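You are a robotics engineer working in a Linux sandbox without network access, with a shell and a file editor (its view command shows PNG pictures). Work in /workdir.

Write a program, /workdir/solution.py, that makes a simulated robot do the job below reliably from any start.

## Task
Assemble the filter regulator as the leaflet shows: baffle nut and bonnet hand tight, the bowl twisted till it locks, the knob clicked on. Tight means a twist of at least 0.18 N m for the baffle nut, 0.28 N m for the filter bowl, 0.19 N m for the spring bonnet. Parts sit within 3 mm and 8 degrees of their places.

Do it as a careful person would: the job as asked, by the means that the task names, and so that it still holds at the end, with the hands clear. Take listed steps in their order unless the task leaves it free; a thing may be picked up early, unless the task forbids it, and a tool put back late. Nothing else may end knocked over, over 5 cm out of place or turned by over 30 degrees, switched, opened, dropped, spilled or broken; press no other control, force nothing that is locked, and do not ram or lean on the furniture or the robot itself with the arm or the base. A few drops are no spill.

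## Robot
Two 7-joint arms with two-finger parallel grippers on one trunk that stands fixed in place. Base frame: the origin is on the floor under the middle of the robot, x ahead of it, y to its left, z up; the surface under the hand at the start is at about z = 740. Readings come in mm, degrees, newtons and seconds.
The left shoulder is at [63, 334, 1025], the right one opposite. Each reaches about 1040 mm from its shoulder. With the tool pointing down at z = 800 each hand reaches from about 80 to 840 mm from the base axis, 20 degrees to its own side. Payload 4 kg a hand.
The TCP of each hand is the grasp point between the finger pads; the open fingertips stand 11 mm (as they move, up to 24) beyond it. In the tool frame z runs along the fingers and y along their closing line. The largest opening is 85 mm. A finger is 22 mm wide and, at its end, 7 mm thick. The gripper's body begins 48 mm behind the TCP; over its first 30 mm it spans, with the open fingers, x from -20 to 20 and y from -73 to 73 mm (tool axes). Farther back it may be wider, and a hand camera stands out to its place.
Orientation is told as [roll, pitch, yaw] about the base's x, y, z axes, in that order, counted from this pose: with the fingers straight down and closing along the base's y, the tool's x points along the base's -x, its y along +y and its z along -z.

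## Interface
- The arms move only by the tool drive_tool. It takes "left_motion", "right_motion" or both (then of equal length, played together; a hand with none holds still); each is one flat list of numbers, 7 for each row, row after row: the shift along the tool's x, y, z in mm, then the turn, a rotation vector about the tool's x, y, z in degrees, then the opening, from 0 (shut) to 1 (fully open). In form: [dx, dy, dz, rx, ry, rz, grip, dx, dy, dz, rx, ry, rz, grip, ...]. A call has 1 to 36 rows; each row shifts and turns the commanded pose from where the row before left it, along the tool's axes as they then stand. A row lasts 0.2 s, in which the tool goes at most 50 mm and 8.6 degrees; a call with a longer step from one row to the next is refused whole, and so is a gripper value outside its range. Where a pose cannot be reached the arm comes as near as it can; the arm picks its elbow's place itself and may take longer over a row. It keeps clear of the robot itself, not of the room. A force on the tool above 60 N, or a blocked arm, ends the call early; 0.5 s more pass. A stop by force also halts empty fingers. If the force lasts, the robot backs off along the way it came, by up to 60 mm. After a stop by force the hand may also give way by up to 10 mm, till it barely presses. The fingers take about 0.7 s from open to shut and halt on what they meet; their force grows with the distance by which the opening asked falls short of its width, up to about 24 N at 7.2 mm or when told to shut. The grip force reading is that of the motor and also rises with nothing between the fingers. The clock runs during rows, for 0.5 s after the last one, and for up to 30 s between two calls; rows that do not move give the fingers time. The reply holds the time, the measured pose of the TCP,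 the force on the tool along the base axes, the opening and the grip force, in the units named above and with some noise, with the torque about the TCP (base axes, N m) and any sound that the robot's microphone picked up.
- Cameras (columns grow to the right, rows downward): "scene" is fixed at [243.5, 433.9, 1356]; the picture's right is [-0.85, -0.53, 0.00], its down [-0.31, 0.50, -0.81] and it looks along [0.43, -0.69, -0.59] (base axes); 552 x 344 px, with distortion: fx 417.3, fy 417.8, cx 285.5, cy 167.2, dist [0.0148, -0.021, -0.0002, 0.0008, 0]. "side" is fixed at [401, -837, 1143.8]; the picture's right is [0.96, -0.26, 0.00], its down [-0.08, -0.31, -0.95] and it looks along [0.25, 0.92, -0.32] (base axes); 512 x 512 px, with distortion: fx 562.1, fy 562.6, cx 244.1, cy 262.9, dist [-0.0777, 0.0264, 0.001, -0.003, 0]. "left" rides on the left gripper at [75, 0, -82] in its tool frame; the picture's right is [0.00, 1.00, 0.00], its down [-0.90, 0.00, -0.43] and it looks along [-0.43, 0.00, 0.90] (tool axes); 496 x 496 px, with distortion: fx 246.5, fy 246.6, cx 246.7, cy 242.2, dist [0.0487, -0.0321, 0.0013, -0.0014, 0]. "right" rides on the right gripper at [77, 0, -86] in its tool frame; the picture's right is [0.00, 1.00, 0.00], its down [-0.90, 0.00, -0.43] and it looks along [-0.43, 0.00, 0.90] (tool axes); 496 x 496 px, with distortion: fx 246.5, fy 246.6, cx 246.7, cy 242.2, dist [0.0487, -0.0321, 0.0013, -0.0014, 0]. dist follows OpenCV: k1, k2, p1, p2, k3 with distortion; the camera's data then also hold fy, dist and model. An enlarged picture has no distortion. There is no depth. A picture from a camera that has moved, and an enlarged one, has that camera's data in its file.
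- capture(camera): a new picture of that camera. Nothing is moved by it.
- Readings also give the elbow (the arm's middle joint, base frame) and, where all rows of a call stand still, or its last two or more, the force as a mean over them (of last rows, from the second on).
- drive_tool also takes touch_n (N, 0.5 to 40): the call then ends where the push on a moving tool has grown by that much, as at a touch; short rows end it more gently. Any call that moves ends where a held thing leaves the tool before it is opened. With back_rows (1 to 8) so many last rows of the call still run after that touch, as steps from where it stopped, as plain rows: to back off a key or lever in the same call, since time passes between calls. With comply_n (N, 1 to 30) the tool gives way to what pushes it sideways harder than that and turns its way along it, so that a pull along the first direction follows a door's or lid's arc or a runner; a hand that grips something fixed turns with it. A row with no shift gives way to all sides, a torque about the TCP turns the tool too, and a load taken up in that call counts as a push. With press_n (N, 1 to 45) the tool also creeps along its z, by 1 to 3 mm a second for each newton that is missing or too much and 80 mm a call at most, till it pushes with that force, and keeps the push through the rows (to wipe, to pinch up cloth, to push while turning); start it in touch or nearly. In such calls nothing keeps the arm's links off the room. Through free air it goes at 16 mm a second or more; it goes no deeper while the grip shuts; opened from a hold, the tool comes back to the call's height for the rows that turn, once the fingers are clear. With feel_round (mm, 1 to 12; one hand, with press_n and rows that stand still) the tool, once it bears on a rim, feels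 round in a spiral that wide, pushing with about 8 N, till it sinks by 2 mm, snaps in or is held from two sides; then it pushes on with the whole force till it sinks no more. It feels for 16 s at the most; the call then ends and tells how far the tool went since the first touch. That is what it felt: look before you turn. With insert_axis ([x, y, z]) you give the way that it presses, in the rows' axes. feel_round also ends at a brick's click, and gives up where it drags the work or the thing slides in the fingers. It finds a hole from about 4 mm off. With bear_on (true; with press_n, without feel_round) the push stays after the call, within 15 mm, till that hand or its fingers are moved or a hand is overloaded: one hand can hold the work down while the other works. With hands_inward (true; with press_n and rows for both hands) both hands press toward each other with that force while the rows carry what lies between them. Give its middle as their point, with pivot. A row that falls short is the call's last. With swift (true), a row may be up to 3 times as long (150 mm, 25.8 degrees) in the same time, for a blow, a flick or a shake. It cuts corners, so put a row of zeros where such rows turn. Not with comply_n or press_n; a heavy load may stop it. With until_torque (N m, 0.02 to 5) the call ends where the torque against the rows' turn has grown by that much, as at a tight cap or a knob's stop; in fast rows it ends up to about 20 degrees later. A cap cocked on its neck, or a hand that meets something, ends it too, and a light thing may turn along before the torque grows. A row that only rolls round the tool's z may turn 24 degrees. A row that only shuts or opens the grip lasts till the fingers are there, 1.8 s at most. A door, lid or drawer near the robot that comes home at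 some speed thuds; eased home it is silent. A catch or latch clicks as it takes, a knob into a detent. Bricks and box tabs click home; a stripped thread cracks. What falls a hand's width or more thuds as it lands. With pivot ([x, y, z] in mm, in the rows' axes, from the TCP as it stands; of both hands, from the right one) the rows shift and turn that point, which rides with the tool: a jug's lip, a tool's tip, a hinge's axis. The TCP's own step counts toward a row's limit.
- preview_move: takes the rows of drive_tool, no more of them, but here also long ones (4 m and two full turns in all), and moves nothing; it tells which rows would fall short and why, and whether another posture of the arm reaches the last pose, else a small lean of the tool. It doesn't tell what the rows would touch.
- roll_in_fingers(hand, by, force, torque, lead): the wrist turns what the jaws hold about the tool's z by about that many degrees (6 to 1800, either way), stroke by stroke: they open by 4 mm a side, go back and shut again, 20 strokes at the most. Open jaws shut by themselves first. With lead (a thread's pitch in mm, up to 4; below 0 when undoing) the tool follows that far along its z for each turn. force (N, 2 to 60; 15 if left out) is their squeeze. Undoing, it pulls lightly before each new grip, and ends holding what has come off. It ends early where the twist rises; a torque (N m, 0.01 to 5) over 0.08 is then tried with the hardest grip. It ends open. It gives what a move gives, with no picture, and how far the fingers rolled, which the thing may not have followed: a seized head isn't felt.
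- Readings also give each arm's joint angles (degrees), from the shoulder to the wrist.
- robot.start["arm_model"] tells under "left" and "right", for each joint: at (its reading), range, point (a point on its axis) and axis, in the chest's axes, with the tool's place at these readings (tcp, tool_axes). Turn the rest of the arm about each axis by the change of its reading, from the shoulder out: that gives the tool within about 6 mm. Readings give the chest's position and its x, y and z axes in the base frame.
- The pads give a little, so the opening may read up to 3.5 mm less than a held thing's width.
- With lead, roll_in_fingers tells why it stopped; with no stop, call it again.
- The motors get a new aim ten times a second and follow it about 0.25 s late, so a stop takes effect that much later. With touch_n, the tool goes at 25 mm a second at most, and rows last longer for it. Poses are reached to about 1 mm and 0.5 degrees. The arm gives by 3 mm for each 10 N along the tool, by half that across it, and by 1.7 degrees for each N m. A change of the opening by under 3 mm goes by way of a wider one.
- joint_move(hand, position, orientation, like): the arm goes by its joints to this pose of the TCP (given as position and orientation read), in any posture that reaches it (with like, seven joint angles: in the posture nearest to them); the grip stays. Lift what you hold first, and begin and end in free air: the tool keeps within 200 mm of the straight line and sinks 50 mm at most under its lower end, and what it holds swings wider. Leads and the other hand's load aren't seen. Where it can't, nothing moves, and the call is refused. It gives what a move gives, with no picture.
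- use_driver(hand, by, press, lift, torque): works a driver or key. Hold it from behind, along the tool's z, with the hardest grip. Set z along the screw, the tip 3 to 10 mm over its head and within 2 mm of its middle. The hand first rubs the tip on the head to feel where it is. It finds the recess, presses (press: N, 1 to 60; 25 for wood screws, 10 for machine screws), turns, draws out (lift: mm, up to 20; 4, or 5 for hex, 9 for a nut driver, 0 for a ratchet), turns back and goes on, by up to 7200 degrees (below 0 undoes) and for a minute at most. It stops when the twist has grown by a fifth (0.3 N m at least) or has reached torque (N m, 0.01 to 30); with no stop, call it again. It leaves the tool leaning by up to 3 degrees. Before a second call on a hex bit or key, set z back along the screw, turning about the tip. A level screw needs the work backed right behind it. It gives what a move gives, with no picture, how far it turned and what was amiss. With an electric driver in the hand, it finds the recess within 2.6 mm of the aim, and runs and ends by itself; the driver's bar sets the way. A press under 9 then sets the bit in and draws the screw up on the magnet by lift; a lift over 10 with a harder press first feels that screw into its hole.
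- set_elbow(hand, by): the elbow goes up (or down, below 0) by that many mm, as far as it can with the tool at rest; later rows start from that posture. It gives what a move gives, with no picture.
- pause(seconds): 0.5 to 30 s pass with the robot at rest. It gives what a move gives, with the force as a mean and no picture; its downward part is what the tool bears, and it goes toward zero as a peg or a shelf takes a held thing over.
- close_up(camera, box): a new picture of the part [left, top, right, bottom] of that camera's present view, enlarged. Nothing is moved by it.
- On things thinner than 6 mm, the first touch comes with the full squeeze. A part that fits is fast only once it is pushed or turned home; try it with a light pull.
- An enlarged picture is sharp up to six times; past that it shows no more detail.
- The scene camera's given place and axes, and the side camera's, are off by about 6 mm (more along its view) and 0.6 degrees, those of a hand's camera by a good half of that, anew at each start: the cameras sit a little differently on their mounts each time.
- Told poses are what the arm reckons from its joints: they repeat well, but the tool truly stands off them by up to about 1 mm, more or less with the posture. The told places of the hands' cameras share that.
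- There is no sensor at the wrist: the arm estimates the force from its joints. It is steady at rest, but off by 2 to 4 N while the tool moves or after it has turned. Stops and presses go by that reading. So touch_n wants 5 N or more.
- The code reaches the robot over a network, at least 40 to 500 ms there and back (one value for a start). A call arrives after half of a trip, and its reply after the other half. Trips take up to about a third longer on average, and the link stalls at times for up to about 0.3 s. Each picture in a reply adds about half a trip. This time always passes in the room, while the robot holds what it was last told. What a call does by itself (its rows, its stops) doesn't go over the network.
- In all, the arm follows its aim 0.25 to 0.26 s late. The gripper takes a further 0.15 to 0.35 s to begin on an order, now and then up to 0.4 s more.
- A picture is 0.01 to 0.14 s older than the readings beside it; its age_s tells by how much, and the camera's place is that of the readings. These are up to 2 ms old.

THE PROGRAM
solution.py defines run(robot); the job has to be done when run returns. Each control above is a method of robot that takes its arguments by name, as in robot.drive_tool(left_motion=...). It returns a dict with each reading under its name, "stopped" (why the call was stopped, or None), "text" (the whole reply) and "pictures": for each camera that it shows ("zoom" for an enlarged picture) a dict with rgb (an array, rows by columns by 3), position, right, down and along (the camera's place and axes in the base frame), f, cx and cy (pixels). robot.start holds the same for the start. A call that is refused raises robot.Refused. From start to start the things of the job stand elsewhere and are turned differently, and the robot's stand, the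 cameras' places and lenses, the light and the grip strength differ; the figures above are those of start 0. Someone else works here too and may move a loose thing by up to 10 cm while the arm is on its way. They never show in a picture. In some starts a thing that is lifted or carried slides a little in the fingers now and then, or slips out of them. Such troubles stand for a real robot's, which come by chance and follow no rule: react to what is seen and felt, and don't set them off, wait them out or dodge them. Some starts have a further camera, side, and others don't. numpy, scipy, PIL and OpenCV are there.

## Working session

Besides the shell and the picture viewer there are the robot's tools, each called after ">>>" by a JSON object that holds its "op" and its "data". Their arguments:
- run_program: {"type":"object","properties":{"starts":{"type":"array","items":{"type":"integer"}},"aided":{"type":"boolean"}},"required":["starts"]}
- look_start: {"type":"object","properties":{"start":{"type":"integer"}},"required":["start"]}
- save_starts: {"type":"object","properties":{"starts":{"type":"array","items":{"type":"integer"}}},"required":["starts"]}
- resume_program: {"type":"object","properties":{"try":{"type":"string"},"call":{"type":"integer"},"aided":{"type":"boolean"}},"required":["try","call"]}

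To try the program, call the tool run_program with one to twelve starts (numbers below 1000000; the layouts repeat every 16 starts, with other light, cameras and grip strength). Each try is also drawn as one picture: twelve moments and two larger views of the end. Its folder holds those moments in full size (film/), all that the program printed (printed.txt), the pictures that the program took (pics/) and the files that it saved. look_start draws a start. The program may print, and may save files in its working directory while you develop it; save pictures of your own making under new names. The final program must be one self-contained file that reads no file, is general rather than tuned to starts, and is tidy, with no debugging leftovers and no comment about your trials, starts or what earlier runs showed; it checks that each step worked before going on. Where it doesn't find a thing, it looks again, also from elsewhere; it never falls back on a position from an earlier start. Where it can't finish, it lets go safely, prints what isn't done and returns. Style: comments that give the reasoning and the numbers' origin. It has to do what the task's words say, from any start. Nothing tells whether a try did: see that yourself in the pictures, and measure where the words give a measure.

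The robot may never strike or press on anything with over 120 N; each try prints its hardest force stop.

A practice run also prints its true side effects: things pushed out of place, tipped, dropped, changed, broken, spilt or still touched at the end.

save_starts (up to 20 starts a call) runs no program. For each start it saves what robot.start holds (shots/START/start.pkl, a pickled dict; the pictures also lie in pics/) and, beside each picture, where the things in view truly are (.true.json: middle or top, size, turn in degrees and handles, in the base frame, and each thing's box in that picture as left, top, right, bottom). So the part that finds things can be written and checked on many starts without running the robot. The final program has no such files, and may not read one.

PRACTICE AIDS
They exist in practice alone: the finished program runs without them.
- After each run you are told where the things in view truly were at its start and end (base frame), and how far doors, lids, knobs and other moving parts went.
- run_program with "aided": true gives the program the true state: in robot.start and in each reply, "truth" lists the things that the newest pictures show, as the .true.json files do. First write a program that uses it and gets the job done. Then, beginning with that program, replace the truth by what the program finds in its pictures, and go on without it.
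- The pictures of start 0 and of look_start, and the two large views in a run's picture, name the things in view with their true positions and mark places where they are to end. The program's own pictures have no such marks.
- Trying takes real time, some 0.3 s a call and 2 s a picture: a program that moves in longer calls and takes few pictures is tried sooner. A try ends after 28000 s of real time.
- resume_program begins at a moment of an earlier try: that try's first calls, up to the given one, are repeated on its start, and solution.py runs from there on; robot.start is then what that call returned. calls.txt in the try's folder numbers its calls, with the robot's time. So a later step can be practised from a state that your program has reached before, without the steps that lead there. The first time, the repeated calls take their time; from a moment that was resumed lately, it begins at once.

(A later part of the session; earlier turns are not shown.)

```bash
cd /workdir && ls -la . src dev runs | head -100 && cat src/1_geometry.py src/2_vision.py
```

```text
.:
total 68
drwxr-xr-x  8 agent agent  4096 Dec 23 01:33 .
drwxr-xr-x 22 root  root   4096 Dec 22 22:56 ..
-rwxr-xr-x  1 agent agent   109 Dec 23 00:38 build.sh
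drwxr-xr-x  2 agent agent  4096 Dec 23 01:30 dev
-rw-r--r--  1 agent agent   676 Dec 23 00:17 mont.py
drwxr-xr-x  2 agent agent  4096 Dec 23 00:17 pics
drwxr-xr-x 23 agent agent  4096 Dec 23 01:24 runs
drwxr-xr-x 18 agent agent  4096 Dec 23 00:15 shots
-rw-r--r--  1 agent agent 25615 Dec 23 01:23 solution.py
drwxr-xr-x  2 agent agent  4096 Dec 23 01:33 src
drwxr-xr-x  3 agent agent  4096 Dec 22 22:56 start0

dev:
total 92
drwxr-xr-x 2 agent agent  4096 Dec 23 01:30 .
drwxr-xr-x 8 agent agent  4096 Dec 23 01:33 ..
-rw-r--r-- 1 agent agent  3288 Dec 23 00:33 base.py
-rw-r--r-- 1 agent agent  1546 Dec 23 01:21 c1.py
-rw-r--r-- 1 agent agent   396 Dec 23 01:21 c2.py
-rw-r--r-- 1 agent agent  1694 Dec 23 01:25 c3.py
-rw-r--r-- 1 agent agent   643 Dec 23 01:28 c4.py
-rw-r--r-- 1 agent agent  2136 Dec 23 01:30 c5.py
-rw-r--r-- 1 agent agent  2288 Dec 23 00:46 devtools.py
-rw-r--r-- 1 agent agent  3995 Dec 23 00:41 hand.py
-rw-r--r-- 1 agent agent  2542 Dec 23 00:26 hough.py
-rw-r--r-- 1 agent agent  1576 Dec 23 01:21 off.py
-rw-r--r-- 1 agent agent   683 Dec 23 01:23 run.py
-rw-r--r-- 1 agent agent  3305 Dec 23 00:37 shapes.py
-rw-r--r-- 1 agent agent   733 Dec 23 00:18 t1.py
-rw-r--r-- 1 agent agent  1140 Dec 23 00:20 t2.py
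-rw-r--r-- 1 agent agent  1217 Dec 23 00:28 t3.py
-rw-r--r-- 1 agent agent   889 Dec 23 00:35 t4.py
-rw-r--r-- 1 agent agent  5318 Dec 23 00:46 t5.py
-rw-r--r-- 1 agent agent 10024 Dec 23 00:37 vision.py

runs:
total 92
drwxr-xr-x 23 agent agent 4096 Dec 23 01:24 .
drwxr-xr-x  8 agent agent 4096 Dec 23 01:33 ..
drwxr-xr-x  4 agent agent 4096 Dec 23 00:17 002_start0
drwxr-xr-x  4 agent agent 4096 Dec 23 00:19 003_start0
drwxr-xr-x  4 agent agent 4096 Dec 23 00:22 004_start0
drwxr-xr-x  4 agent agent 4096 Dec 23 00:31 005_start2
drwxr-xr-x  4 agent agent 4096 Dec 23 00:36 006_start1
drwxr-xr-x  4 agent agent 4096 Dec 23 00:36 006_start5
drwxr-xr-x  4 agent agent 4096 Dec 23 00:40 007_start2
drwxr-xr-x  4 agent agent 4096 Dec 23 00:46 008_start2
drwxr-xr-x  4 agent agent 4096 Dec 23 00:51 009_start2
drwxr-xr-x  4 agent agent 4096 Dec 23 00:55 010_start2
drwxr-xr-x  4 agent agent 4096 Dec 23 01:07 011_start2
drwxr-xr-x  4 agent agent 4096 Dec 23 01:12 012_start2
drwxr-xr-x  4 agent agent 4096 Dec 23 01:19 013_start2
drwxr-xr-x  4 agent agent 4096 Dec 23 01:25 014_start0
drwxr-xr-x  4 agent agent 4096 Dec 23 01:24 014_start1
drwxr-xr-x  4 agent agent 4096 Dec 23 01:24 014_start10
drwxr-xr-x  4 agent agent 4096 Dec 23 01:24 014_start12
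drwxr-xr-x  4 agent agent 4096 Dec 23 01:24 014_start3
drwxr-xr-x  4 agent agent 4096 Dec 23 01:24 014_start5
drwxr-xr-x  4 agent agent 4096 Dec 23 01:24 014_start7
drwxr-xr-x  4 agent agent 4096 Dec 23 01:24 014_start8

src:
total 48
drwxr-xr-x 2 agent agent  4096 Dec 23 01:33 .
drwxr-xr-x 8 agent agent  4096 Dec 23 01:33 ..
-rw-r--r-- 1 agent agent  6836 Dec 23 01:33 1_geometry.py
-rw-r--r-- 1 agent agent  9292 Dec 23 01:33 2_vision.py
-rw-r--r-- 1 agent agent  5950 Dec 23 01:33 3_parts.py
-rw-r--r-- 1 agent agent 10250 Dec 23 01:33 4_hand.py
"""Assembles the filter regulator.

Both hand cameras survey the bench. The head is moved to where both arms reach it, lengthwise across
the robot. Each part is found by its colour, measured by fitting its outline to a close-up, and set on in
the leaflet's order. For the three parts that are twisted, one hand holds the head while the other turns.
Every move starts from a fresh survey, so whatever has shifted or fallen is picked up where it now is.

Lengths are in mm and angles in degrees. The sizes of the parts and the gripper were measured in close-ups.
"""
import cv2
import numpy as np
from scipy.ndimage import maximum_filter, maximum_filter1d
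from scipy.spatial import cKDTree
from scipy.spatial.transform import Rotation

X, Y, Z = np.eye(3)


class Mishap(Exception):
    """A move did not go as planned: let go safely, look again and choose anew."""


# ---------------------------------------------------------------- geometry

def turn(vector):
    """Rotation matrix of a rotation vector in degrees."""
    return Rotation.from_rotvec(np.asarray(vector, float), degrees=True).as_matrix()


def turn_of(matrix):
    return Rotation.from_matrix(matrix).as_rotvec(degrees=True)


def unit(v):
    return v / (np.linalg.norm(v, axis=-1, keepdims=True) + 1e-12)


def bearing(v):
    return np.degrees(np.arctan2(v[1], v[0]))


def across(v):
    """Length of the level part of a vector."""
    return np.hypot(v[..., 0], v[..., 1])


def grid(step, *reach):
    """All points of a regular grid around the origin."""
    axes = [np.arange(-np.ceil(r / step), np.ceil(r / step) + 1) * step for r in reach]
    return np.stack(np.meshgrid(*axes, indexing="ij"), -1).reshape(-1, len(reach))


def line(a, b, gap):
    """Points along a line, and its direction at each."""
    a, b = np.array(a, float), np.array(b, float)
    n = max(2, int(np.linalg.norm(b - a) / gap))
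    return a + (np.arange(n)[:, None] + 0.5) / n * (b - a), np.tile(unit(b - a), (n, 1))


def circle(radius, height, gap):
    """Points round a level circle, and its direction at each."""
    a = np.linspace(0, 2 * np.pi, max(16, int(2 * np.pi * radius / gap)), endpoint=False)
    return (np.stack([radius * np.cos(a), radius * np.sin(a), height + 0 * a], 1),
            np.stack([-np.sin(a), np.cos(a), 0 * a], 1))


def joined(curves):
    return tuple(np.vstack([curve[k] for curve in curves] + [np.zeros((0, 3))]) for k in (0, 1))


class Pose:
    """A rigid placement: origin p, axes as the columns of R."""

    def __init__(self, p=(0, 0, 0), R=None):
        self.p = np.array(p, float)
        self.R = np.eye(3) if R is None else np.array(R, float)

    def __mul__(self, other):
        return Pose(self.p + self.R @ other.p, self.R @ other.R)

    def inverse(self):
        return Pose(-self.R.T @ self.p, self.R.T)

    def out(self, points):
        return np.asarray(points, float) @ self.R.T + self.p

    def into(self, points):
        return (np.asarray(points, float) - self.p) @ self.R

    def moved(self, shift):
        return Pose(self.p + shift, self.R)

    def at_height(self, z):
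        return Pose([*self.p[:2], z], self.R)

    def nudged(self, x):
        """Shifted by x[:3] and turned about its own origin by x[3:6], both in the outer frame."""
        return Pose(self.p + x[:3], turn(x[3:6]) @ self.R)


# Each shape tells which points are inside it, and which edges it would show to an eye (both in its own frame).
# The inside is shrunk by a quarter millimetre so that a surface does not hide its own edges.

class Turned:
    """A solid of revolution, from its outline (radius, height); rims and flanks are the edges that show."""
    CELL = 0.1

    def __init__(self, outline, rims=None, flanks=None):
        self.rims = [v for v in outline if v[0] > 0] if rims is None else rims
        self.flanks = [(a, b) for a, b in zip(outline, outline[1:]) if b[1] - a[1] > 2] if flanks is None else flanks
        self.low = min(z for _, z in outline) - 1
        cells = np.round((np.array(outline, float) - [0, self.low]) / self.CELL).astype(np.int32)
        mask = cv2.fillPoly(np.zeros(cells.max(0)[::-1] + 10, np.uint8), [cells], 1)
        self.mask = cv2.erode(mask, np.ones((5, 5), np.uint8)) > 0

    def inside(self, P):
        i = np.clip((P[..., 2] - self.low) / self.CELL, 0, self.mask.shape[0] - 1).astype(int)
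        j = np.minimum(across(P) / self.CELL, self.mask.shape[1] - 1).astype(int)
        return self.mask[i, j]

    def edges(self, eye, gap):
        curves = [circle(r, z, gap) for r, z in self.rims]
        for (r0, z0), (r1, z1) in self.flanks:
            # A cone's outline lies where the line of sight grazes it.
            c = (r0 + (r1 - r0) * (eye[2] - z0) / (z1 - z0)) / max(across(eye), 1e-6)
            if abs(c) < 0.98:
                for a in np.arctan2(eye[1], eye[0]) + np.array([-1, 1]) * np.arccos(c):
                    way = np.array([np.cos(a), np.sin(a), 0])
                    curves.append(line(r0 * way + z0 * Z, r1 * way + z1 * Z, gap))
        return joined(curves)


class Dome:
    """The upper half of a flattened ball."""

    def __init__(self, radius, height):
        self.radius, self.squash = radius, np.array([1, 1, height / radius])

    def inside(self, P):
        return (P[..., 2] > 0) & (np.linalg.norm(P / self.squash, axis=-1) < self.radius - 0.25)

    def edges(self, eye, gap):
        # Unflattened, the outline is a circle square to the line of sight.
        eye = eye / self.squash
        near = self.radius / np.linalg.norm(eye)
        side = unit(np.cross(eye, [0.01, 0.02, 1]))
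        axes = np.stack([side, np.cross(unit(eye), side), unit(eye)])
        P, T = (v @ axes * self.squash for v in circle(self.radius * np.sqrt(1 - near ** 2), self.radius * near, gap))
        return P[P[:, 2] > 0], unit(T[P[:, 2] > 0])


class Block:
    """A box between two corners; lines are the edges that show."""

    def __init__(self, a, b, lines=()):
        self.low, self.high, self.lines = np.minimum(a, b), np.maximum(a, b), lines

    def inside(self, P):
        return ((P > self.low + 0.25) & (P < self.high - 0.25)).all(-1)

    def edges(self, eye, gap):
        return joined([line(a, b, gap) for a, b in self.lines])


class Body:
    """Several shapes, each given alone or with its offset."""

    def __init__(self, *pieces):
        pieces = [piece if isinstance(piece, tuple) else (piece, (0, 0, 0)) for piece in pieces]
        self.pieces = [(shape, np.array(offset, float)) for shape, offset in pieces]

    def inside(self, P):
        return np.any([shape.inside(P - offset) for shape, offset in self.pieces], 0)

    def edges(self, eye, gap):
        curves = [(shape.edges(eye - offset, gap), offset) for shape, offset in self.pieces]
        return joined([(P + offset, T) for (P, T), offset in curves])


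# ---------------------------------------------------------------- seeing

# Colours as (brightness, red over green, blue over yellow) in natural logs, less those of the blue bench top,
# which cancels the light and the camera's cast: the mean and the tolerance of each.
PAINTS = {
    "bench": ((0.0, 0.0, 0.0), (0.4, 0.045, 0.08)),
    "glass": ((-0.15, 0.05, -0.08), (0.3, 0.04, 0.06)),
    "grey": ((0.1, 0.09, -0.15), (0.3, 0.045, 0.07)),
    "white": ((0.27, 0.13, -0.2), (0.22, 0.06, 0.09)),
    "lime": ((-0.2, 0.15, -1.0), (0.35, 0.08, 0.25)),
    "brown": ((-0.55, 0.33, -0.65), (0.4, 0.08, 0.2)),
    "brass": ((-0.45, 0.22, -0.68), (0.45, 0.07, 0.18)),
    "dusky": ((-1.0, 0.15, -0.35), (0.4, 0.1, 0.25)),
    "black": ((-1.45, 0.09, -0.06), (0.5, 0.12, 0.18)),
    "green": ((-0.75, -0.47, -0.3), (0.45, 0.2, 0.2)),
    "blue": ((-0.5, -0.38, 0.7), (0.4, 0.2, 0.25)),
}


def likeness(tint, paint):
    mean, tolerance = np.float32(PAINTS[paint])
    return np.exp(-0.5 * (((tint - mean) / tolerance) ** 2).sum(-1))


def sample(image, uv):
    """The image, interpolated at pixel places of any shape (cv2.remap wants them in short rows)."""
    flat = uv.reshape(-1, 2).astype(np.float32)
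    n = len(flat)
    flat = np.vstack([flat, np.zeros((1024 - n % 1024, 2), np.float32)]).reshape(-1, 1024, 2)
    out = cv2.remap(image, flat, None, cv2.INTER_LINEAR, borderMode=cv2.BORDER_REPLICATE)
    return out.reshape(-1, *image.shape[2:])[:n].reshape(uv.shape[:-1] + image.shape[2:])


def told_pose(picture):
    u, _, vt = np.linalg.svd(np.stack([picture[k] for k in ("right", "down", "along")], 1))
    return Pose(picture["position"], u @ vt)


class View:
    """A hand camera's picture, with the poses of the tool and of the camera (eye)."""

    def __init__(self, picture, tool, mount):
        self.tool, self.eye = tool, tool * mount
        self.f = np.array([picture["f"], picture.get("fy", picture["f"])], float)
        self.centre = np.array([picture["cx"], picture["cy"]], float)
        self.dist = picture.get("dist")
        self.rgb = rgb = picture["rgb"].astype(np.float32)
        self.size = np.array(rgb.shape[1::-1])
        # The square root evens out the grain between dark and bright, so one threshold serves for all edges.
        tone = cv2.GaussianBlur(np.sqrt(rgb + 4), (0, 0), 0.9)
        self.gx, self.gy = cv2.Sobel(tone, -1, 1, 0) / 8, cv2.Sobel(tone, -1, 0, 1) / 8
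        self.grain = float(np.percentile(np.linalg.norm(self.gx[::2, ::2], axis=2), 40)) + 0.01
        r, g, b = np.moveaxis(np.log(cv2.GaussianBlur(rgb, (0, 0), 0.6) + 8), -1, 0)
        self.tint = np.stack([(r + g + b) / 3, r - g, b - (r + g) / 2], -1)

    def balance(self, bench):
        """Take the bench's colour off the tints; its brightness comes from this picture, if enough of it shows."""
        self.tint -= np.float32(bench)
        weight = likeness(self.tint * np.float32([0.3, 1, 1]), "bench")
        self.tint[..., 0] -= (weight * self.tint[..., 0]).sum() / (weight.sum() + 0.02 * weight.size)

    def project(self, P, eye=None):
        q = (eye or self.eye).into(P)
        xy = q[..., :2] / np.maximum(q[..., 2:], 1.0)
        if self.dist is not None:
            k1, k2, p1, p2, k3 = self.dist
            x, y = xy[..., 0], xy[..., 1]
            r2 = np.minimum(x * x + y * y, 2.5)  # beyond the picture's corners the polynomial would fold back
            g = 1 + r2 * (k1 + r2 * (k2 + r2 * k3))
            xy = np.stack([x * g + 2 * p1 * x * y + p2 * (r2 + 2 * x * x),
                           y * g + p1 * (r2 + 2 * y * y) + 2 * p2 * x * y], -1)
        return self.centre + self.f * xy

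    def within(self, uv, margin=0):
        return ((uv >= margin) & (uv <= self.size - 1 - margin)).all(-1)

    def scale(self, point):
        """Pixels a millimetre at that point."""
        return self.f[0] / max(self.eye.into(point)[2], 10)

    def gradient(self, uv, normal):
        return sample(self.gx, uv) * normal[..., :1] + sample(self.gy, uv) * normal[..., 1:]


RAY_STEPS = np.r_[0.7:8:0.7, 8:40:1.5, 40:130:3.0]


def in_sight(view, eye, P, solids):
    """Which points are in the picture and not behind any of the solids (shape, pose)."""
    seen = view.within(view.project(P, eye), 4)
    rays = P[seen, None] + RAY_STEPS[:, None] * unit(eye.p - P[seen])[:, None]
    seen[seen] = ~np.any([shape.inside(pose.into(rays)).any(1) for shape, pose in solids], 0)
    return seen


def seen_edges(view, eye, shape, pose, others):
    """A shape's visible edge points in its own frame, their pixels and the directions across them."""
    P, T = shape.edges(pose.into(eye.p), max(0.5, 4 / view.scale(pose.p)))
    seen = in_sight(view, eye, pose.out(P), [(shape, pose), *others])
    P, T = P[seen], T[seen]
    uv = view.project(pose.out(P), eye)
    return P, uv, unit(view.project(pose.out(P + 0.05 * T), eye) - uv)[:, ::-1] * [1, -1]


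def search(view, shape, pose, others, shifts):
    """The best of the shifted poses, by how much of the outline lies on edges, and that share."""
    P, _, normal = seen_edges(view, view.eye, shape, pose, others)
    if len(P) < 20:
        return pose, 0.0
    some = np.linspace(0, len(P) - 1, min(len(P), 300)).astype(int)
    P, normal = pose.out(P[some]), normal[some]
    scores = []
    for chunk in np.array_split(shifts, len(shifts) // 500 + 1):
        uv = view.project(P + chunk[:, None])
        strength = np.linalg.norm(view.gradient(uv, normal[None]), axis=-1) * view.within(uv)
        scores.extend(np.tanh(strength / (8 * view.grain)).mean(1))
    return pose.moved(shifts[np.argmax(scores)]), max(scores)


def nearest_edges(view, uv, normal, span):
    """How far along each normal the nearest clear edge lies (pixels), and how far it can be trusted."""
    s = np.arange(-np.ceil(span) - 1, np.ceil(span) + 1.1, 0.5)
    strip, along = uv[:, None] + s[:, None] * normal[:, None], normal[:, None, ::-1] * [1, -1]
    m = np.linalg.norm(sum(view.gradient(strip + k * along, normal[:, None]) for k in (-1.5, 0, 1.5)), axis=-1) / 3
    mid = m[:, 1:-1]
    trust = np.clip((mid / view.grain - 1.8) / 4, 0, 1) * (mid >= m[:, :-2]) * (mid > m[:, 2:])
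    i, k = np.arange(len(uv)), np.argmax(trust * mid ** 0.25 * np.exp(-(s[1:-1] / span) ** 2), 1)
    a, b, c = m[i, k], m[i, k + 1], m[i, k + 2]
    return s[k + 1] + 0.25 * np.clip((a - c) / np.minimum(a - 2 * b + c, -1e-9), -1, 1), trust[i, k]


def refine(scene, x, spread):
    """Adjust x till the outlines of scene(x), a list of (view, eye, shape, pose, others), lie on the edges.

    spread tells how far each unknown may be off. Returns x and the share of the outlines that was matched.
    """
    first = x = np.array(x, float)
    prior = 1 / np.asarray(spread, float) ** 2
    for span in (0.9, 0.6, 0.4, 0.3):  # edges are sought ever nearer to the outline
        terms = []
        for view, eye, shape, pose, others in scene(x):
            P, uv, normal = seen_edges(view, eye, shape, pose, others)
            pixels = max(1.5, span * view.scale(pose.p))
            offset, trust = nearest_edges(view, uv, normal, pixels)
            terms.append((P, uv + offset[:, None] * normal, normal / (0.3 * pixels), trust))

        def misfit(x):
            return np.concatenate([((view.project(pose.out(P), eye) - goal) * normal).sum(1)
                                   for (view, eye, _, pose, _), (P, goal, normal, _) in zip(scene(x), terms)])
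        trust, r = np.concatenate([term[3] for term in terms]), misfit(x)
        J = np.stack([(misfit(x + 0.01 * e) - r) / 0.01 for e in np.eye(len(x))], 1)
        step = np.zeros(len(x))
        for _ in range(6):  # reweighting drops the points that caught a wrong edge
            w = trust / (1 + (r + J @ step) ** 2) ** 2
            step = np.linalg.solve((J.T * w) @ J + np.diag(prior), -(J.T * w) @ r - prior * (x - first))
        x = x + step
    matched = (np.abs(r + J @ step) < 1.5) & (trust > 0.1)
    return x, matched.mean() if len(matched) > 20 else 0.0


def fit(view, shape, guess, others=(), reach=(4, 4, 0), lift=0.02, tilt=0.01, yaws=(0,)):
    """The pose of a shape near a guess, and the share of its outline that was matched.

    It is sought within reach of the guess and at the yaws; lift and tilt tell how free its height and lean are.
    """
    shifts = grid(max(0.35 if not reach[2] else 0.6, 2 / view.scale(guess.p)), *reach)
    rough = max((search(view, shape, guess.nudged([0, 0, 0, 0, 0, yaw]), others, shifts) for yaw in yaws),
                key=lambda found: found[1])[0]
    x, share = refine(lambda x: [(view, view.eye, shape, rough.nudged(x), others)], np.zeros(6),
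                      [3, 3, lift, tilt, tilt, 2 if len(yaws) > 1 else 0.01])
    return rough.nudged(x), share


def paint_match(view, part, pose, others=()):
    """How well the visible faces of a part at that pose have its colours."""
    matches = []
    for paint, (r0, z0), (r1, z1) in part.faces:
        P = pose.out(np.vstack([circle(r0 + k * (r1 - r0), z0 + k * (z1 - z0), 2)[0] for k in (0, 0.5, 1)]))
        P = P[in_sight(view, view.eye, P, [(part.shape, pose), *others])]
        if len(P) > 8:
            matches.append(likeness(sample(view.tint, view.project(P)), paint).mean())
    return float(np.mean(matches)) if matches else 0.0
```

```bash
cd /workdir && cat src/3_parts.py src/4_hand.py dev/devtools.py dev/off.py build.sh
```

```text
# ---------------------------------------------------------------- the parts

class Part:
    """A thing of the job. Its frame stands on the middle of its foot, z up.

    columns   upright cylinders (x, y, radius, top) that enclose it, for keeping clear of it
    faces     painted bands (paint, from, to) along its outline, for telling it from others
    signs     level rings (paint, inner radius, outer radius, height) by which a survey finds it
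    grip, tip the width that the fingers take, and the height of their tips on it
    Heights of its foot above the bench as it goes on, at socket (x along the head):
    clear     the top of what it passes over    mouth   where it has to be centred
    rest      where the fingers let go          seat    where it ends
    twist     the twist that makes it tight (N m), with the pitch of its thread, or none for a twist lock
    """

    def __init__(self, name, shape, columns, faces, signs=None, grip=0, tip=0, socket=0,
                 clear=0, mouth=0, rest=0, seat=0, twist=0, pitch=0):
        self.name, self.shape, self.faces, self.grip, self.tip = name, shape, faces, grip, tip
        self.columns = np.array([(0, 0, *column)[-4:] for column in columns], float)
        self.radius, self.height = self.columns[:, 2:].max(0)
        self.signs = signs or [(paint, a[0], b[0], a[1]) for paint, a, b in faces if a[1] == b[1] > 0]
        self.socket, self.clear, self.mouth, self.rest, self.seat = socket, clear, mouth, rest, seat
        self.twist, self.pitch = twist, pitch
        self.foot = np.vstack([circle(r, 0, 6)[0] + [x, y, 0] for x, y, r, _ in self.columns])


STUD, BOSS = -40.0, 40.0  # the two sockets, along the head's x
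TOP = 36.0  # of the head's block

HEAD = Part(
    "head",
    Body(Block((-74, -28, 0), (74, 28, TOP - 0.3),
               [((-72, s * 28, TOP - 0.4), (72, s * 28, TOP - 0.4)) for s in (-1, 1)]
               + [((s * 74, -26, TOP - 0.4), (s * 74, 26, TOP - 0.4)) for s in (-1, 1)]),
         (Turned([(23.4, TOP - 1), (27.5, TOP - 1), (27.5, 44.3), (24.9, 44.3), (23.4, 42.8)],
                 [(27.5, 44.3), (24.9, 44.3), (23.4, 42.8), (23.4, TOP), (27.5, TOP)], []), STUD * X),
         (Turned([(0, TOP - 1), (3, TOP - 1), (3, 85.8), (2.1, 87), (0, 87)],
                 [(2.1, 87)], [((3, TOP + 2), (3, 85.5))]), STUD * X),
         (Turned([(19, TOP - 1), (21.9, TOP - 1), (21.9, 45.2), (20.1, 46.1), (19, 45)],
                 [(21.9, 45.2), (20.1, 46.1), (19, 45), (19, TOP), (6.8, TOP)], []), BOSS * X)),
    [(x, 0, 28, TOP) for x in (-20, 0, 20, 46)] + [(x, y, 11, TOP) for x in (-65, 65) for y in (-19, 0, 19)]
    + [(x, 0, 9, 28) for x in (-78, 78)] + [(STUD, 0, 28, 45), (STUD, 0, 3, 87), (BOSS, 0, 22, 46)],
    [], grip=56, tip=10)

RING = Part(
    "swirl ring",
    Turned([(3.5, 0), (15, 0), (15, 8.5), (8.3, 8.5), (8.3, 11.5), (6.8, 13), (3.5, 13)],
           [(15, 8.5), (8.3, 11.5), (6.8, 13), (3.5, 13), (8.3, 8.5)], []),
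    [(19, 13)], [("lime", (9, 8.5), (14, 8.5))],
    grip=37, tip=2.5, socket=STUD, clear=87, mouth=87, rest=43.5, seat=36)  # the fingertips stay above the collar

ELEMENT = Part(
    "filter element",
    Turned([(8.9, 0), (12.9, 0), (12.9, 32), (8.9, 32)], [(12.9, 0), (12.9, 31.8), (8.9, 32)]),
    [(13, 32)], [("brown", (9.7, 32), (12.2, 32))],
    grip=25.6, tip=12, socket=STUD, clear=87, mouth=49, rest=44.5, seat=44.5)

NUT = Part(
    "baffle nut",
    Turned([(3.3, 0), (17, 0), (17, 10), (3.3, 10)], flanks=[]),
    [(17.5, 10)], [("white", (5, 10), (15, 10))],
    grip=33.3, tip=1.5, socket=STUD, clear=87, mouth=87, rest=82, seat=76.7, twist=0.18, pitch=1)

BOWL = Part(
    "filter bowl",
    Body(Turned([(0, 0), (23, 0), (23, 9), (24.2, 9), (24.2, 18), (23, 18.8), (23, 56.5), (0, 56.5)],
                [(23, 0), (24.2, 9), (24.2, 18), (23, 18.8)], [((24.2, 9), (24.2, 18)), ((23, 20), (23, 56))]),
         (Dome(23, 16.3), 56.5 * Z), Turned([(0, 72.5), (4.35, 72.5), (4.35, 81.5), (0, 81.5)])),
    [(24.5, 64), (17, 73), (5, 82)], [("black", (1, 81.5), (3, 81.5))], [("black", 0, 3, 80), ("glass", 9, 17, 68)],
    grip=45.6, tip=28, socket=STUD, clear=87, mouth=44.3, rest=37, seat=36, twist=0.28)

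POPPET = Part(
    "valve poppet",
    Turned([(0, 0), (6, 0), (6, 5.5), (5.6, 6.8), (3, 7.6), (3, 17.3), (2.3, 18), (0, 18)],
           [(6, 0), (5.9, 5.5), (3, 7.6), (3, 17.3), (2.3, 18)]),
    [(6, 18)], [("brass", (0.5, 18), (1.6, 18)), ("black", (3.8, 7.4), (5, 7))], [("dusky", 0, 4, 9)],
    grip=6, tip=9, socket=BOSS, clear=46, mouth=TOP, rest=29, seat=18)  # the fingertips stay above the block

DIAPHRAGM = Part(
    "diaphragm",
    Turned([(0, 0), (18.5, 0), (18.5, 2), (13, 2), (13, 3.2), (5.5, 3.2), (5.5, 14.5), (4, 17), (0, 17)],
           [(18.5, 0), (18.5, 2), (13, 3.1), (4, 17)], [((5.5, 4), (5.5, 14.5))]),
    [(18.5, 4), (5.5, 17)], [("black", (14.5, 2), (17, 2)), ("brass", (7, 3.2), (12, 3.2))],
    grip=10.8, tip=8.5, socket=BOSS, clear=46, mouth=46, rest=36, seat=36)

SPRING = Part(
    "range spring",
    Turned([(6.7, 0), (9.3, 0), (9.3, 31), (6.7, 31)], [(9.3, 1.3), (9.3, 30.7), (6.7, 30.7)], [((9.2, 1), (9.2, 30))]),
    [(9.5, 32)], [("green", (7.4, 31), (8.6, 31))],
    grip=18.6, tip=14, socket=BOSS, clear=53, mouth=53, rest=39.7, seat=39.7)

BONNET = Part(
    "spring bonnet",
    Turned([(0, 0), (25, 0), (25, 13), (15, 22), (14, 40), (5, 40), (5, 50), (4, 51), (0, 51)]),
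    [(25.5, 14), (20, 22), (15, 40), (5, 51)], [("black", (23, 15), (17, 20.3)), ("black", (7, 40), (12, 40))],
    [("black", 0, 21, 18)],
    grip=29, tip=23.5, socket=BOSS, clear=72, mouth=46, rest=41, seat=36, twist=0.19, pitch=2)

KNOB = Part(
    "setting knob",
    Turned([(0, 0), (16, 0), (16, 20), (14, 22), (0, 22)]),
    [(16.5, 22)], [("blue", (1, 22), (12, 22))],
    grip=32.3, tip=5, socket=BOSS, clear=87, mouth=87, rest=76, seat=76)

PARTS = [RING, ELEMENT, NUT, BOWL, POPPET, DIAPHRAGM, SPRING, BONNET, KNOB]  # in the leaflet's order


# ---------------------------------------------------------------- a hand

DOWN = np.diag([-1.0, 1.0, -1.0])  # the tool's axes at an orientation of zero


def upright(position, yaw):
    return Pose(position, turn([0, 0, yaw]) @ DOWN)


def tip_reach(width):
    """How far the fingertips stand beyond the TCP: 11 mm when open, more as they swing in on their 57 mm links."""
    return 11 + 0.96 * (np.sqrt(57.15 ** 2 - (width / 2 - 4.9) ** 2) - 43)


def fingers(width):
    """The fingers as a camera sees them, in the tool frame: the pads with their edges, and the links behind."""
    h, tip = width / 2 + (0.3 if width > 84 else 0.0), tip_reach(width)
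    pieces = []
    for s in (-1, 1):
        lines = [((11, s * (h + d), tip - 36), (11, s * (h + d), tip - 7)) for d in (1.55, 6.65)]
        lines += [((-11, s * h, tip - 30), (-11, s * h, tip - 7)), ((-5, s * h, tip), (5, s * h, tip)),
                  ((11, s * (h + 2), tip - 37.6), (11, s * (h + 6), tip - 37.6)),
                  ((11, s * (h + 1), tip - 3.35), (11, s * (h + 6), tip - 3.35))]
        pieces += [Block((-11, s * h, tip - 37.6), (11, s * (h + 6.65), tip), lines),
                   Block((-7, s * (h + 6), tip - 60), (7, s * (h + 13), tip - 9)),
                   Block((-19, s * (h + 2), tip - 90), (13, s * (h + 25), tip - 41))]
    return Body(*pieces)


def hull(width):
    """Points on the outside of the gripper, its camera and the wrist, in the tool frame, for keeping clear."""
    h, tip = width / 2, tip_reach(width)
    # Stations (half thickness, y, z) up the back of a finger, and up its inner link.
    back = [(11, h, tip), (11, h + 7, tip), (11, h + 7, tip - 9), (8, h + 13, tip - 10), (8, h + 14, tip - 32),
            (20, h + 15, tip - 38), (14, h + 32, tip - 45), (14, 66, -62), (14, 70, -90)]
    inner = [(11, h, tip), (11, h, tip - 36), (20, h, tip - 38), (20, 0, -58)]
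    rails = np.vstack([line(a, b, 5)[0] for run in (back, inner) for a, b in zip(run, run[1:])] + [back])
    points = [rails * [k, s, 1] for k in (-1, -0.5, 0, 0.5, 1) for s in (-1, 1)]
    points += [circle(radius, z, 10)[0] for radius, z in ((25, -62), (38, -72), (38, -100), (47, -140), (47, -180))]
    points += [grid(10, 20, 20, 20) + [82, 0, -92], grid(10, 10, 20, 20) + [-55, 0, -102]]  # camera; plug box
    return np.vstack(points)


class Hand:
    """One arm with its gripper and camera."""

    def __init__(self, robot, side, readings):
        self.robot, self.side, self.readings = robot, side, readings
        self.sign = 1 if side == "left" else -1
        self.aim = self.pose  # the commanded pose, from which the rows count
        self.opening = 85.0
        self.load = self.held = None  # the part in the fingers, and its pose in the tool frame
        self.heard = ""
        self.lens = robot.start["pictures"][side]
        self.told_mount = self.mount = self.pose.inverse() * told_pose(self.lens)
        self.bench = None  # the bench's colour to this camera
        model = robot.start["arm_model"][side]
        shoulder, elbow, wrist = np.array(model["point"])[[1, 3, 5]]
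        self.shoulder = robot.start["chest position"] + shoulder @ np.array(robot.start["chest axes"])
        # The wrist is kept 15 mm short of the stretched arm, where its joints still answer small moves.
        self.span = np.linalg.norm(elbow - shoulder) + np.linalg.norm(wrist - elbow) - 15
        self.length = np.linalg.norm(model["tcp"] - wrist)

    def read(self, name):
        return self.readings[f"{self.side}_{name}"]

    @property
    def pose(self):
        turned = Rotation.from_euler("xyz", self.read("orientation"), degrees=True).as_matrix()
        return Pose(self.read("position"), turned @ DOWN)

    @property
    def width(self):
        return self.read("width")

    @property
    def torque(self):
        """Grows as something resists a clockwise turn."""
        return self.read("torque")[2]

    def slack(self, tcp, R):
        """How much farther the arm could stretch with the tool there."""
        return self.span - np.linalg.norm(tcp - self.length * R[:, 2] - self.shoulder, axis=-1)

    def call(self, name, **arguments):
        try:
            reply = getattr(self.robot, name)(**arguments)
        except self.robot.Refused as refusal:
            raise Mishap(f"{name} was refused: {refusal}") from None
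        self.readings.update(reply)
        self.heard += str(reply.get("heard", ""))
        DEV.call(self, name, arguments, reply)  # DEV
        return reply

    def follow(self, poses, **options):
        """Drive through the poses, one row each. True if it ended early at a touch that was asked for."""
        for i in range(0, len(poses), 36):
            rows, at = [], self.aim
            for pose in poses[i:i + 36]:
                step, at = at.inverse() * pose, pose
                rows += [*np.round(step.p, 3), *turn_of(step.R), self.opening / 85]
            reply = self.call("drive_tool", **{f"{self.side}_motion": [float(v) for v in rows]}, **options)
            miss = self.pose.p - at.p
            astray = np.linalg.norm(miss) > 3 or np.linalg.norm(turn_of(self.pose.R @ at.R.T)) > 3
            # The commanded pose can't be read; drawing the estimate toward the measured pose stops it drifting.
            self.aim = self.pose if reply["stopped"] or astray or "press_n" in options else at.moved(0.3 * miss)
            if self.load and abs(self.width - self.load.grip) > 0.3 * self.load.grip + 1.5:
                lost, self.load = self.load, None
                raise Mishap(f"the {lost.name} slipped out of the fingers")
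            if reply["stopped"]:
                if "touch_n" in options and "as much as was asked" in reply["stopped"]:
                    return True
                raise Mishap(reply["stopped"])
            if np.linalg.norm(miss) > 10 and "press_n" not in options:
                raise Mishap(f"the {self.side} hand fell short of its aim")
        return False

    def between(self, a, b, step):
        """Poses from a to b, rolling the way that keeps the last joint in its range.

        That range is centred on a yaw of about 110 degrees toward the arm's own side.
        """
        ends = []
        for pose in (a, b):
            yaw = bearing([pose.R[1, 1] - pose.R[0, 0], -pose.R[0, 1] - pose.R[1, 0]])
            yaw = (yaw - 110 * self.sign + 180) % 360 - 180 + 110 * self.sign
            ends.append(np.r_[pose.p, turn_of(pose.R @ upright(pose.p, yaw).R.T), yaw])
        way = ends[1] - ends[0]
        n = int(np.ceil(max(1, np.linalg.norm(way[:3]) / step, np.linalg.norm(way[3:]) / 7.5)))  # a row turns 8.6 at most
        return [upright(w[:3], w[6]).nudged(np.r_[0, 0, 0, w[3:6]]) for w in np.linspace(*ends, n + 1)[1:]]

    def move(self, *goals, step=40.0, **options):
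        """Go through the goals at step mm a row, and come to rest."""
        poses, at = [], self.aim
        for goal in goals:
            poses += self.between(at, goal, step)
            at = goal
        return self.follow(poses + [at], **options)

    def shift(self, by, **options):
        return self.move(self.aim.moved(by), **options)

    def twist(self, by, step, **options):
        """Roll clockwise about the tool's own axis, and rest long enough for a steady torque."""
        poses = [self.aim * Pose(R=turn(a * Z)) for a in np.linspace(0, by, int(np.ceil(abs(by) / step)) + 1)[1:]]
        self.follow(poses + poses[-1:] * 2, **options)

    def press(self, newtons, seconds):
        self.follow([self.aim] * round(seconds / 0.2), press_n=newtons)

    def set_opening(self, opening):
        self.opening = float(np.clip(opening, 0, 85))
        self.follow([self.aim] * 2)

    def release(self, by=8):
        self.load = None
        self.set_opening(self.width + by)

    def view(self, picture):
        view = View(picture, told_pose(picture) * self.told_mount.inverse(), self.mount)
        if self.bench is not None:
            view.balance(self.bench)
        return view

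    def capture(self):
        return self.view(self.call("capture", camera=self.side)["pictures"][self.side])

    def close_up(self, points, margin):
        """An enlarged picture of the points with a margin round them; it is sharp up to six times."""
        camera = View(self.lens, self.pose, self.mount)
        points = np.atleast_2d(points)
        uv, pad = camera.project(points), margin * camera.scale(points.mean(0))
        low, high = uv.min(0) - pad, uv.max(0) + pad
        half = np.clip((high - low).max() / 2, camera.size.min() / 12, camera.size.min() / 2)
        middle = np.clip((low + high) / 2, half, camera.size - half)
        box = [int(v) for v in (*(middle - half), *(middle + half))]
        return self.view(self.call("close_up", camera=self.side, box=box)["pictures"]["zoom"])

    def in_view(self):
        """The fingers and their load, as solids that hide what is behind them."""
        return [(fingers(self.width), self.pose)] + ([(self.load.shape, self.pose * self.held)] if self.load else [])

    def find_own_fingers(self):
        """Correct the camera's place from the open fingers: the told one is off by up to a centimetre."""
        view, shape = self.capture(), fingers(self.width)
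        shifts = grid(0.7, 5, 5, 12) * [1, 1, 1.5] @ view.eye.R.T  # most of the error lies along the view
        seen, _ = search(view, shape, view.tool, [], shifts)
        rough = self.mount = self.mount.moved(-view.tool.into(seen.p))
        views = [self.close_up(self.pose.out([[11, s * 50, -27], [-11, s * 42, 11]]), 6) for s in (-1, 1)]

        def scene(x):
            return [(view, view.tool * rough.nudged(x), shape, view.tool, []) for view in views]
        # The pads' edges lie 1.5 mm apart, so several starts are tried against catching the wrong one.
        starts = [(0, 0, 0), (1, 0, 0), (-1, 0, 0), (1, 0, -1.5), (-1, 0, 1.5)]
        x, share = max((refine(scene, (*start, 0, 0, 0), [3, 3, 3, 0.01, 0.01, 0.3]) for start in starts),
                       key=lambda found: found[1])
        DEV.log("fingers", self.side, rough.nudged(x).p - self.told_mount.p, x[3:], share)  # DEV
        self.mount = rough.nudged(x) if share > 0.6 else self.told_mount
        return share > 0.6




import pickle, re, time
class Dev:
    n = 0; k = 0
    def call(s, hand, name, arguments, reply):
        s.n += 1
        if 'truth' in reply:
            for t in reply['truth']: s.truth[t['name']] = t
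        if name in ('capture', 'close_up'): return
        extra = {k: v for k, v in reply.items() if not k.startswith(('left_', 'right_', 'chest', 'left j', 'right j')) and k not in ('text', 'truth', 'pictures', 'time_s') and v is not None and not k.startswith('stopped in')}
        extra = {k[:24]: (v[:230] if isinstance(v, str) else v) for k, v in extra.items()}
        extra = {k: (v.replace('the force on the tool changed by as much as was asked; the commanded pose now lies on the rows', 'TOUCH')[:230] if isinstance(v, str) else v) for k, v in extra.items()}
        a = {k.replace('_motion', ''): (len(v) // 7 if k.endswith('motion') else v) for k, v in arguments.items()}
        r = hand.read
        with open('calls.log', 'a') as f:
            print(re.sub(r"[,'{}]", '', ' '.join(map(str, (s.n, reply.get('time_s'), name.replace('drive_tool', ''), a, r('position'), 'yaw', r('orientation')[2], 'F', r('wrist_force'), 'T', r('torque')[2], 'w', r('width'), 'g', int(r('grip_force')), extra)))), file=f)
    truth = {}
    def log(s, *a):
        a = [np.round(x, 2).tolist() if isinstance(x, (np.ndarray, float, np.floating)) else x for x in a]
        with open('calls.log', 'a') as f: print('   #', *a, file=f)
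    def draw(s, name, items, **extra):
        s.k += 1; ims = {}
        for view, eye, shape, pose, others in items:
            im = ims.setdefault(id(view), (255 * (view.rgb / 255.) ** .7).astype('u1'))
            if shape is None: continue
            for q in seen_edges(view, eye, shape, pose, others)[1]:
                cv2.circle(im, tuple(int(v) for v in np.round(q * 8)), 5, (255, 0, 0), -1, cv2.LINE_AA, 3)
        cv2.imwrite(f'd{s.k:03d}_{name.replace(" ", "_")}.jpg', np.hstack(list(ims.values()))[..., ::-1])
        v = items[0][0]
        pickle.dump(dict(rgb=v.rgb, f=v.f[0], fy=v.f[1], cx=v.centre[0], cy=v.centre[1], **({} if v.dist is None else {'dist': v.dist}), tool=(v.tool.p, v.tool.R), eye=(v.eye.p, v.eye.R), poses=[(i[3].p, i[3].R) for i in items if i[3] is not None], **extra), open(f'd{s.k:03d}.pkl', 'wb'))
DEV = Dev()
import pickle,sys
sys.path.insert(0,'dev')
from vision import *
from PIL import Image
R0 = np.diag([-1., 1., -1.])
def toolpose(s,h):
    o=s[h+'_orientation'];return Pose(s[h+'_position'],Rotation.from_euler('xyz',o,degrees=True).as_matrix()@R0)
def told_mount(start,h):
    s=pickle.load(open(f'shots/{start}/start.pkl','rb'))
    return toolpose(s,h).inverse()*told_pose(s['pictures'][h])
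def corrected(m,x): return Pose(m.p+x[:3],turn(x[3:6])@m.R)
def loadview(f,m,x=np.zeros(6)):
    p=pickle.load(open(f,'rb'));v=View(p,told_pose(p)*m.inverse(),corrected(m,x));v.width=p.get('width');return v
def overlay(items,k=1.5):
    out={}
    for view,eye,shape,pose,others in items:
        im=out.setdefault(id(view),cv2.resize((255*(view.rgb/255.)**.7).astype('u1'),None,fx=k,fy=k,interpolation=cv2.INTER_CUBIC))
        P,uv,n=seen_edges(view,eye,shape,pose,others)
        for q in uv: cv2.circle(im,tuple(np.round(((q+.5)*k-.5)*8).astype(int)),7,(255,0,0),-1,cv2.LINE_AA,3)
    return list(out.values())
def save(ims,cols,f='pics/m1.png'):
    H=max(i.shape[0] for i in ims);W=max(i.shape[1] for i in ims);rows=(len(ims)+cols-1)//cols
    M=np.zeros((rows*H,cols*W,3),'u1')
    for k,i in enumerate(ims):M[k//cols*H:k//cols*H+i.shape[0],k%cols*W:k%cols*W+i.shape[1]]=i
    Image.fromarray(M).save(f)
exec(open('dev/shapes.py').read())
def loadd(f):
    p=pickle.load(open(f,'rb')); tool=Pose(*p['tool']); v=View(p,tool,tool.inverse()*Pose(*p['eye'])); v.poses=[Pose(*q) for q in p['poses']]; v.extra=p; return v
np.set_printoptions(precision=2,suppress=True,linewidth=150)
#!/bin/bash
cd /workdir/dev; cat vision.py <(echo; echo) shapes.py hand.py devtools.py "$@" > ../solution.py
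```

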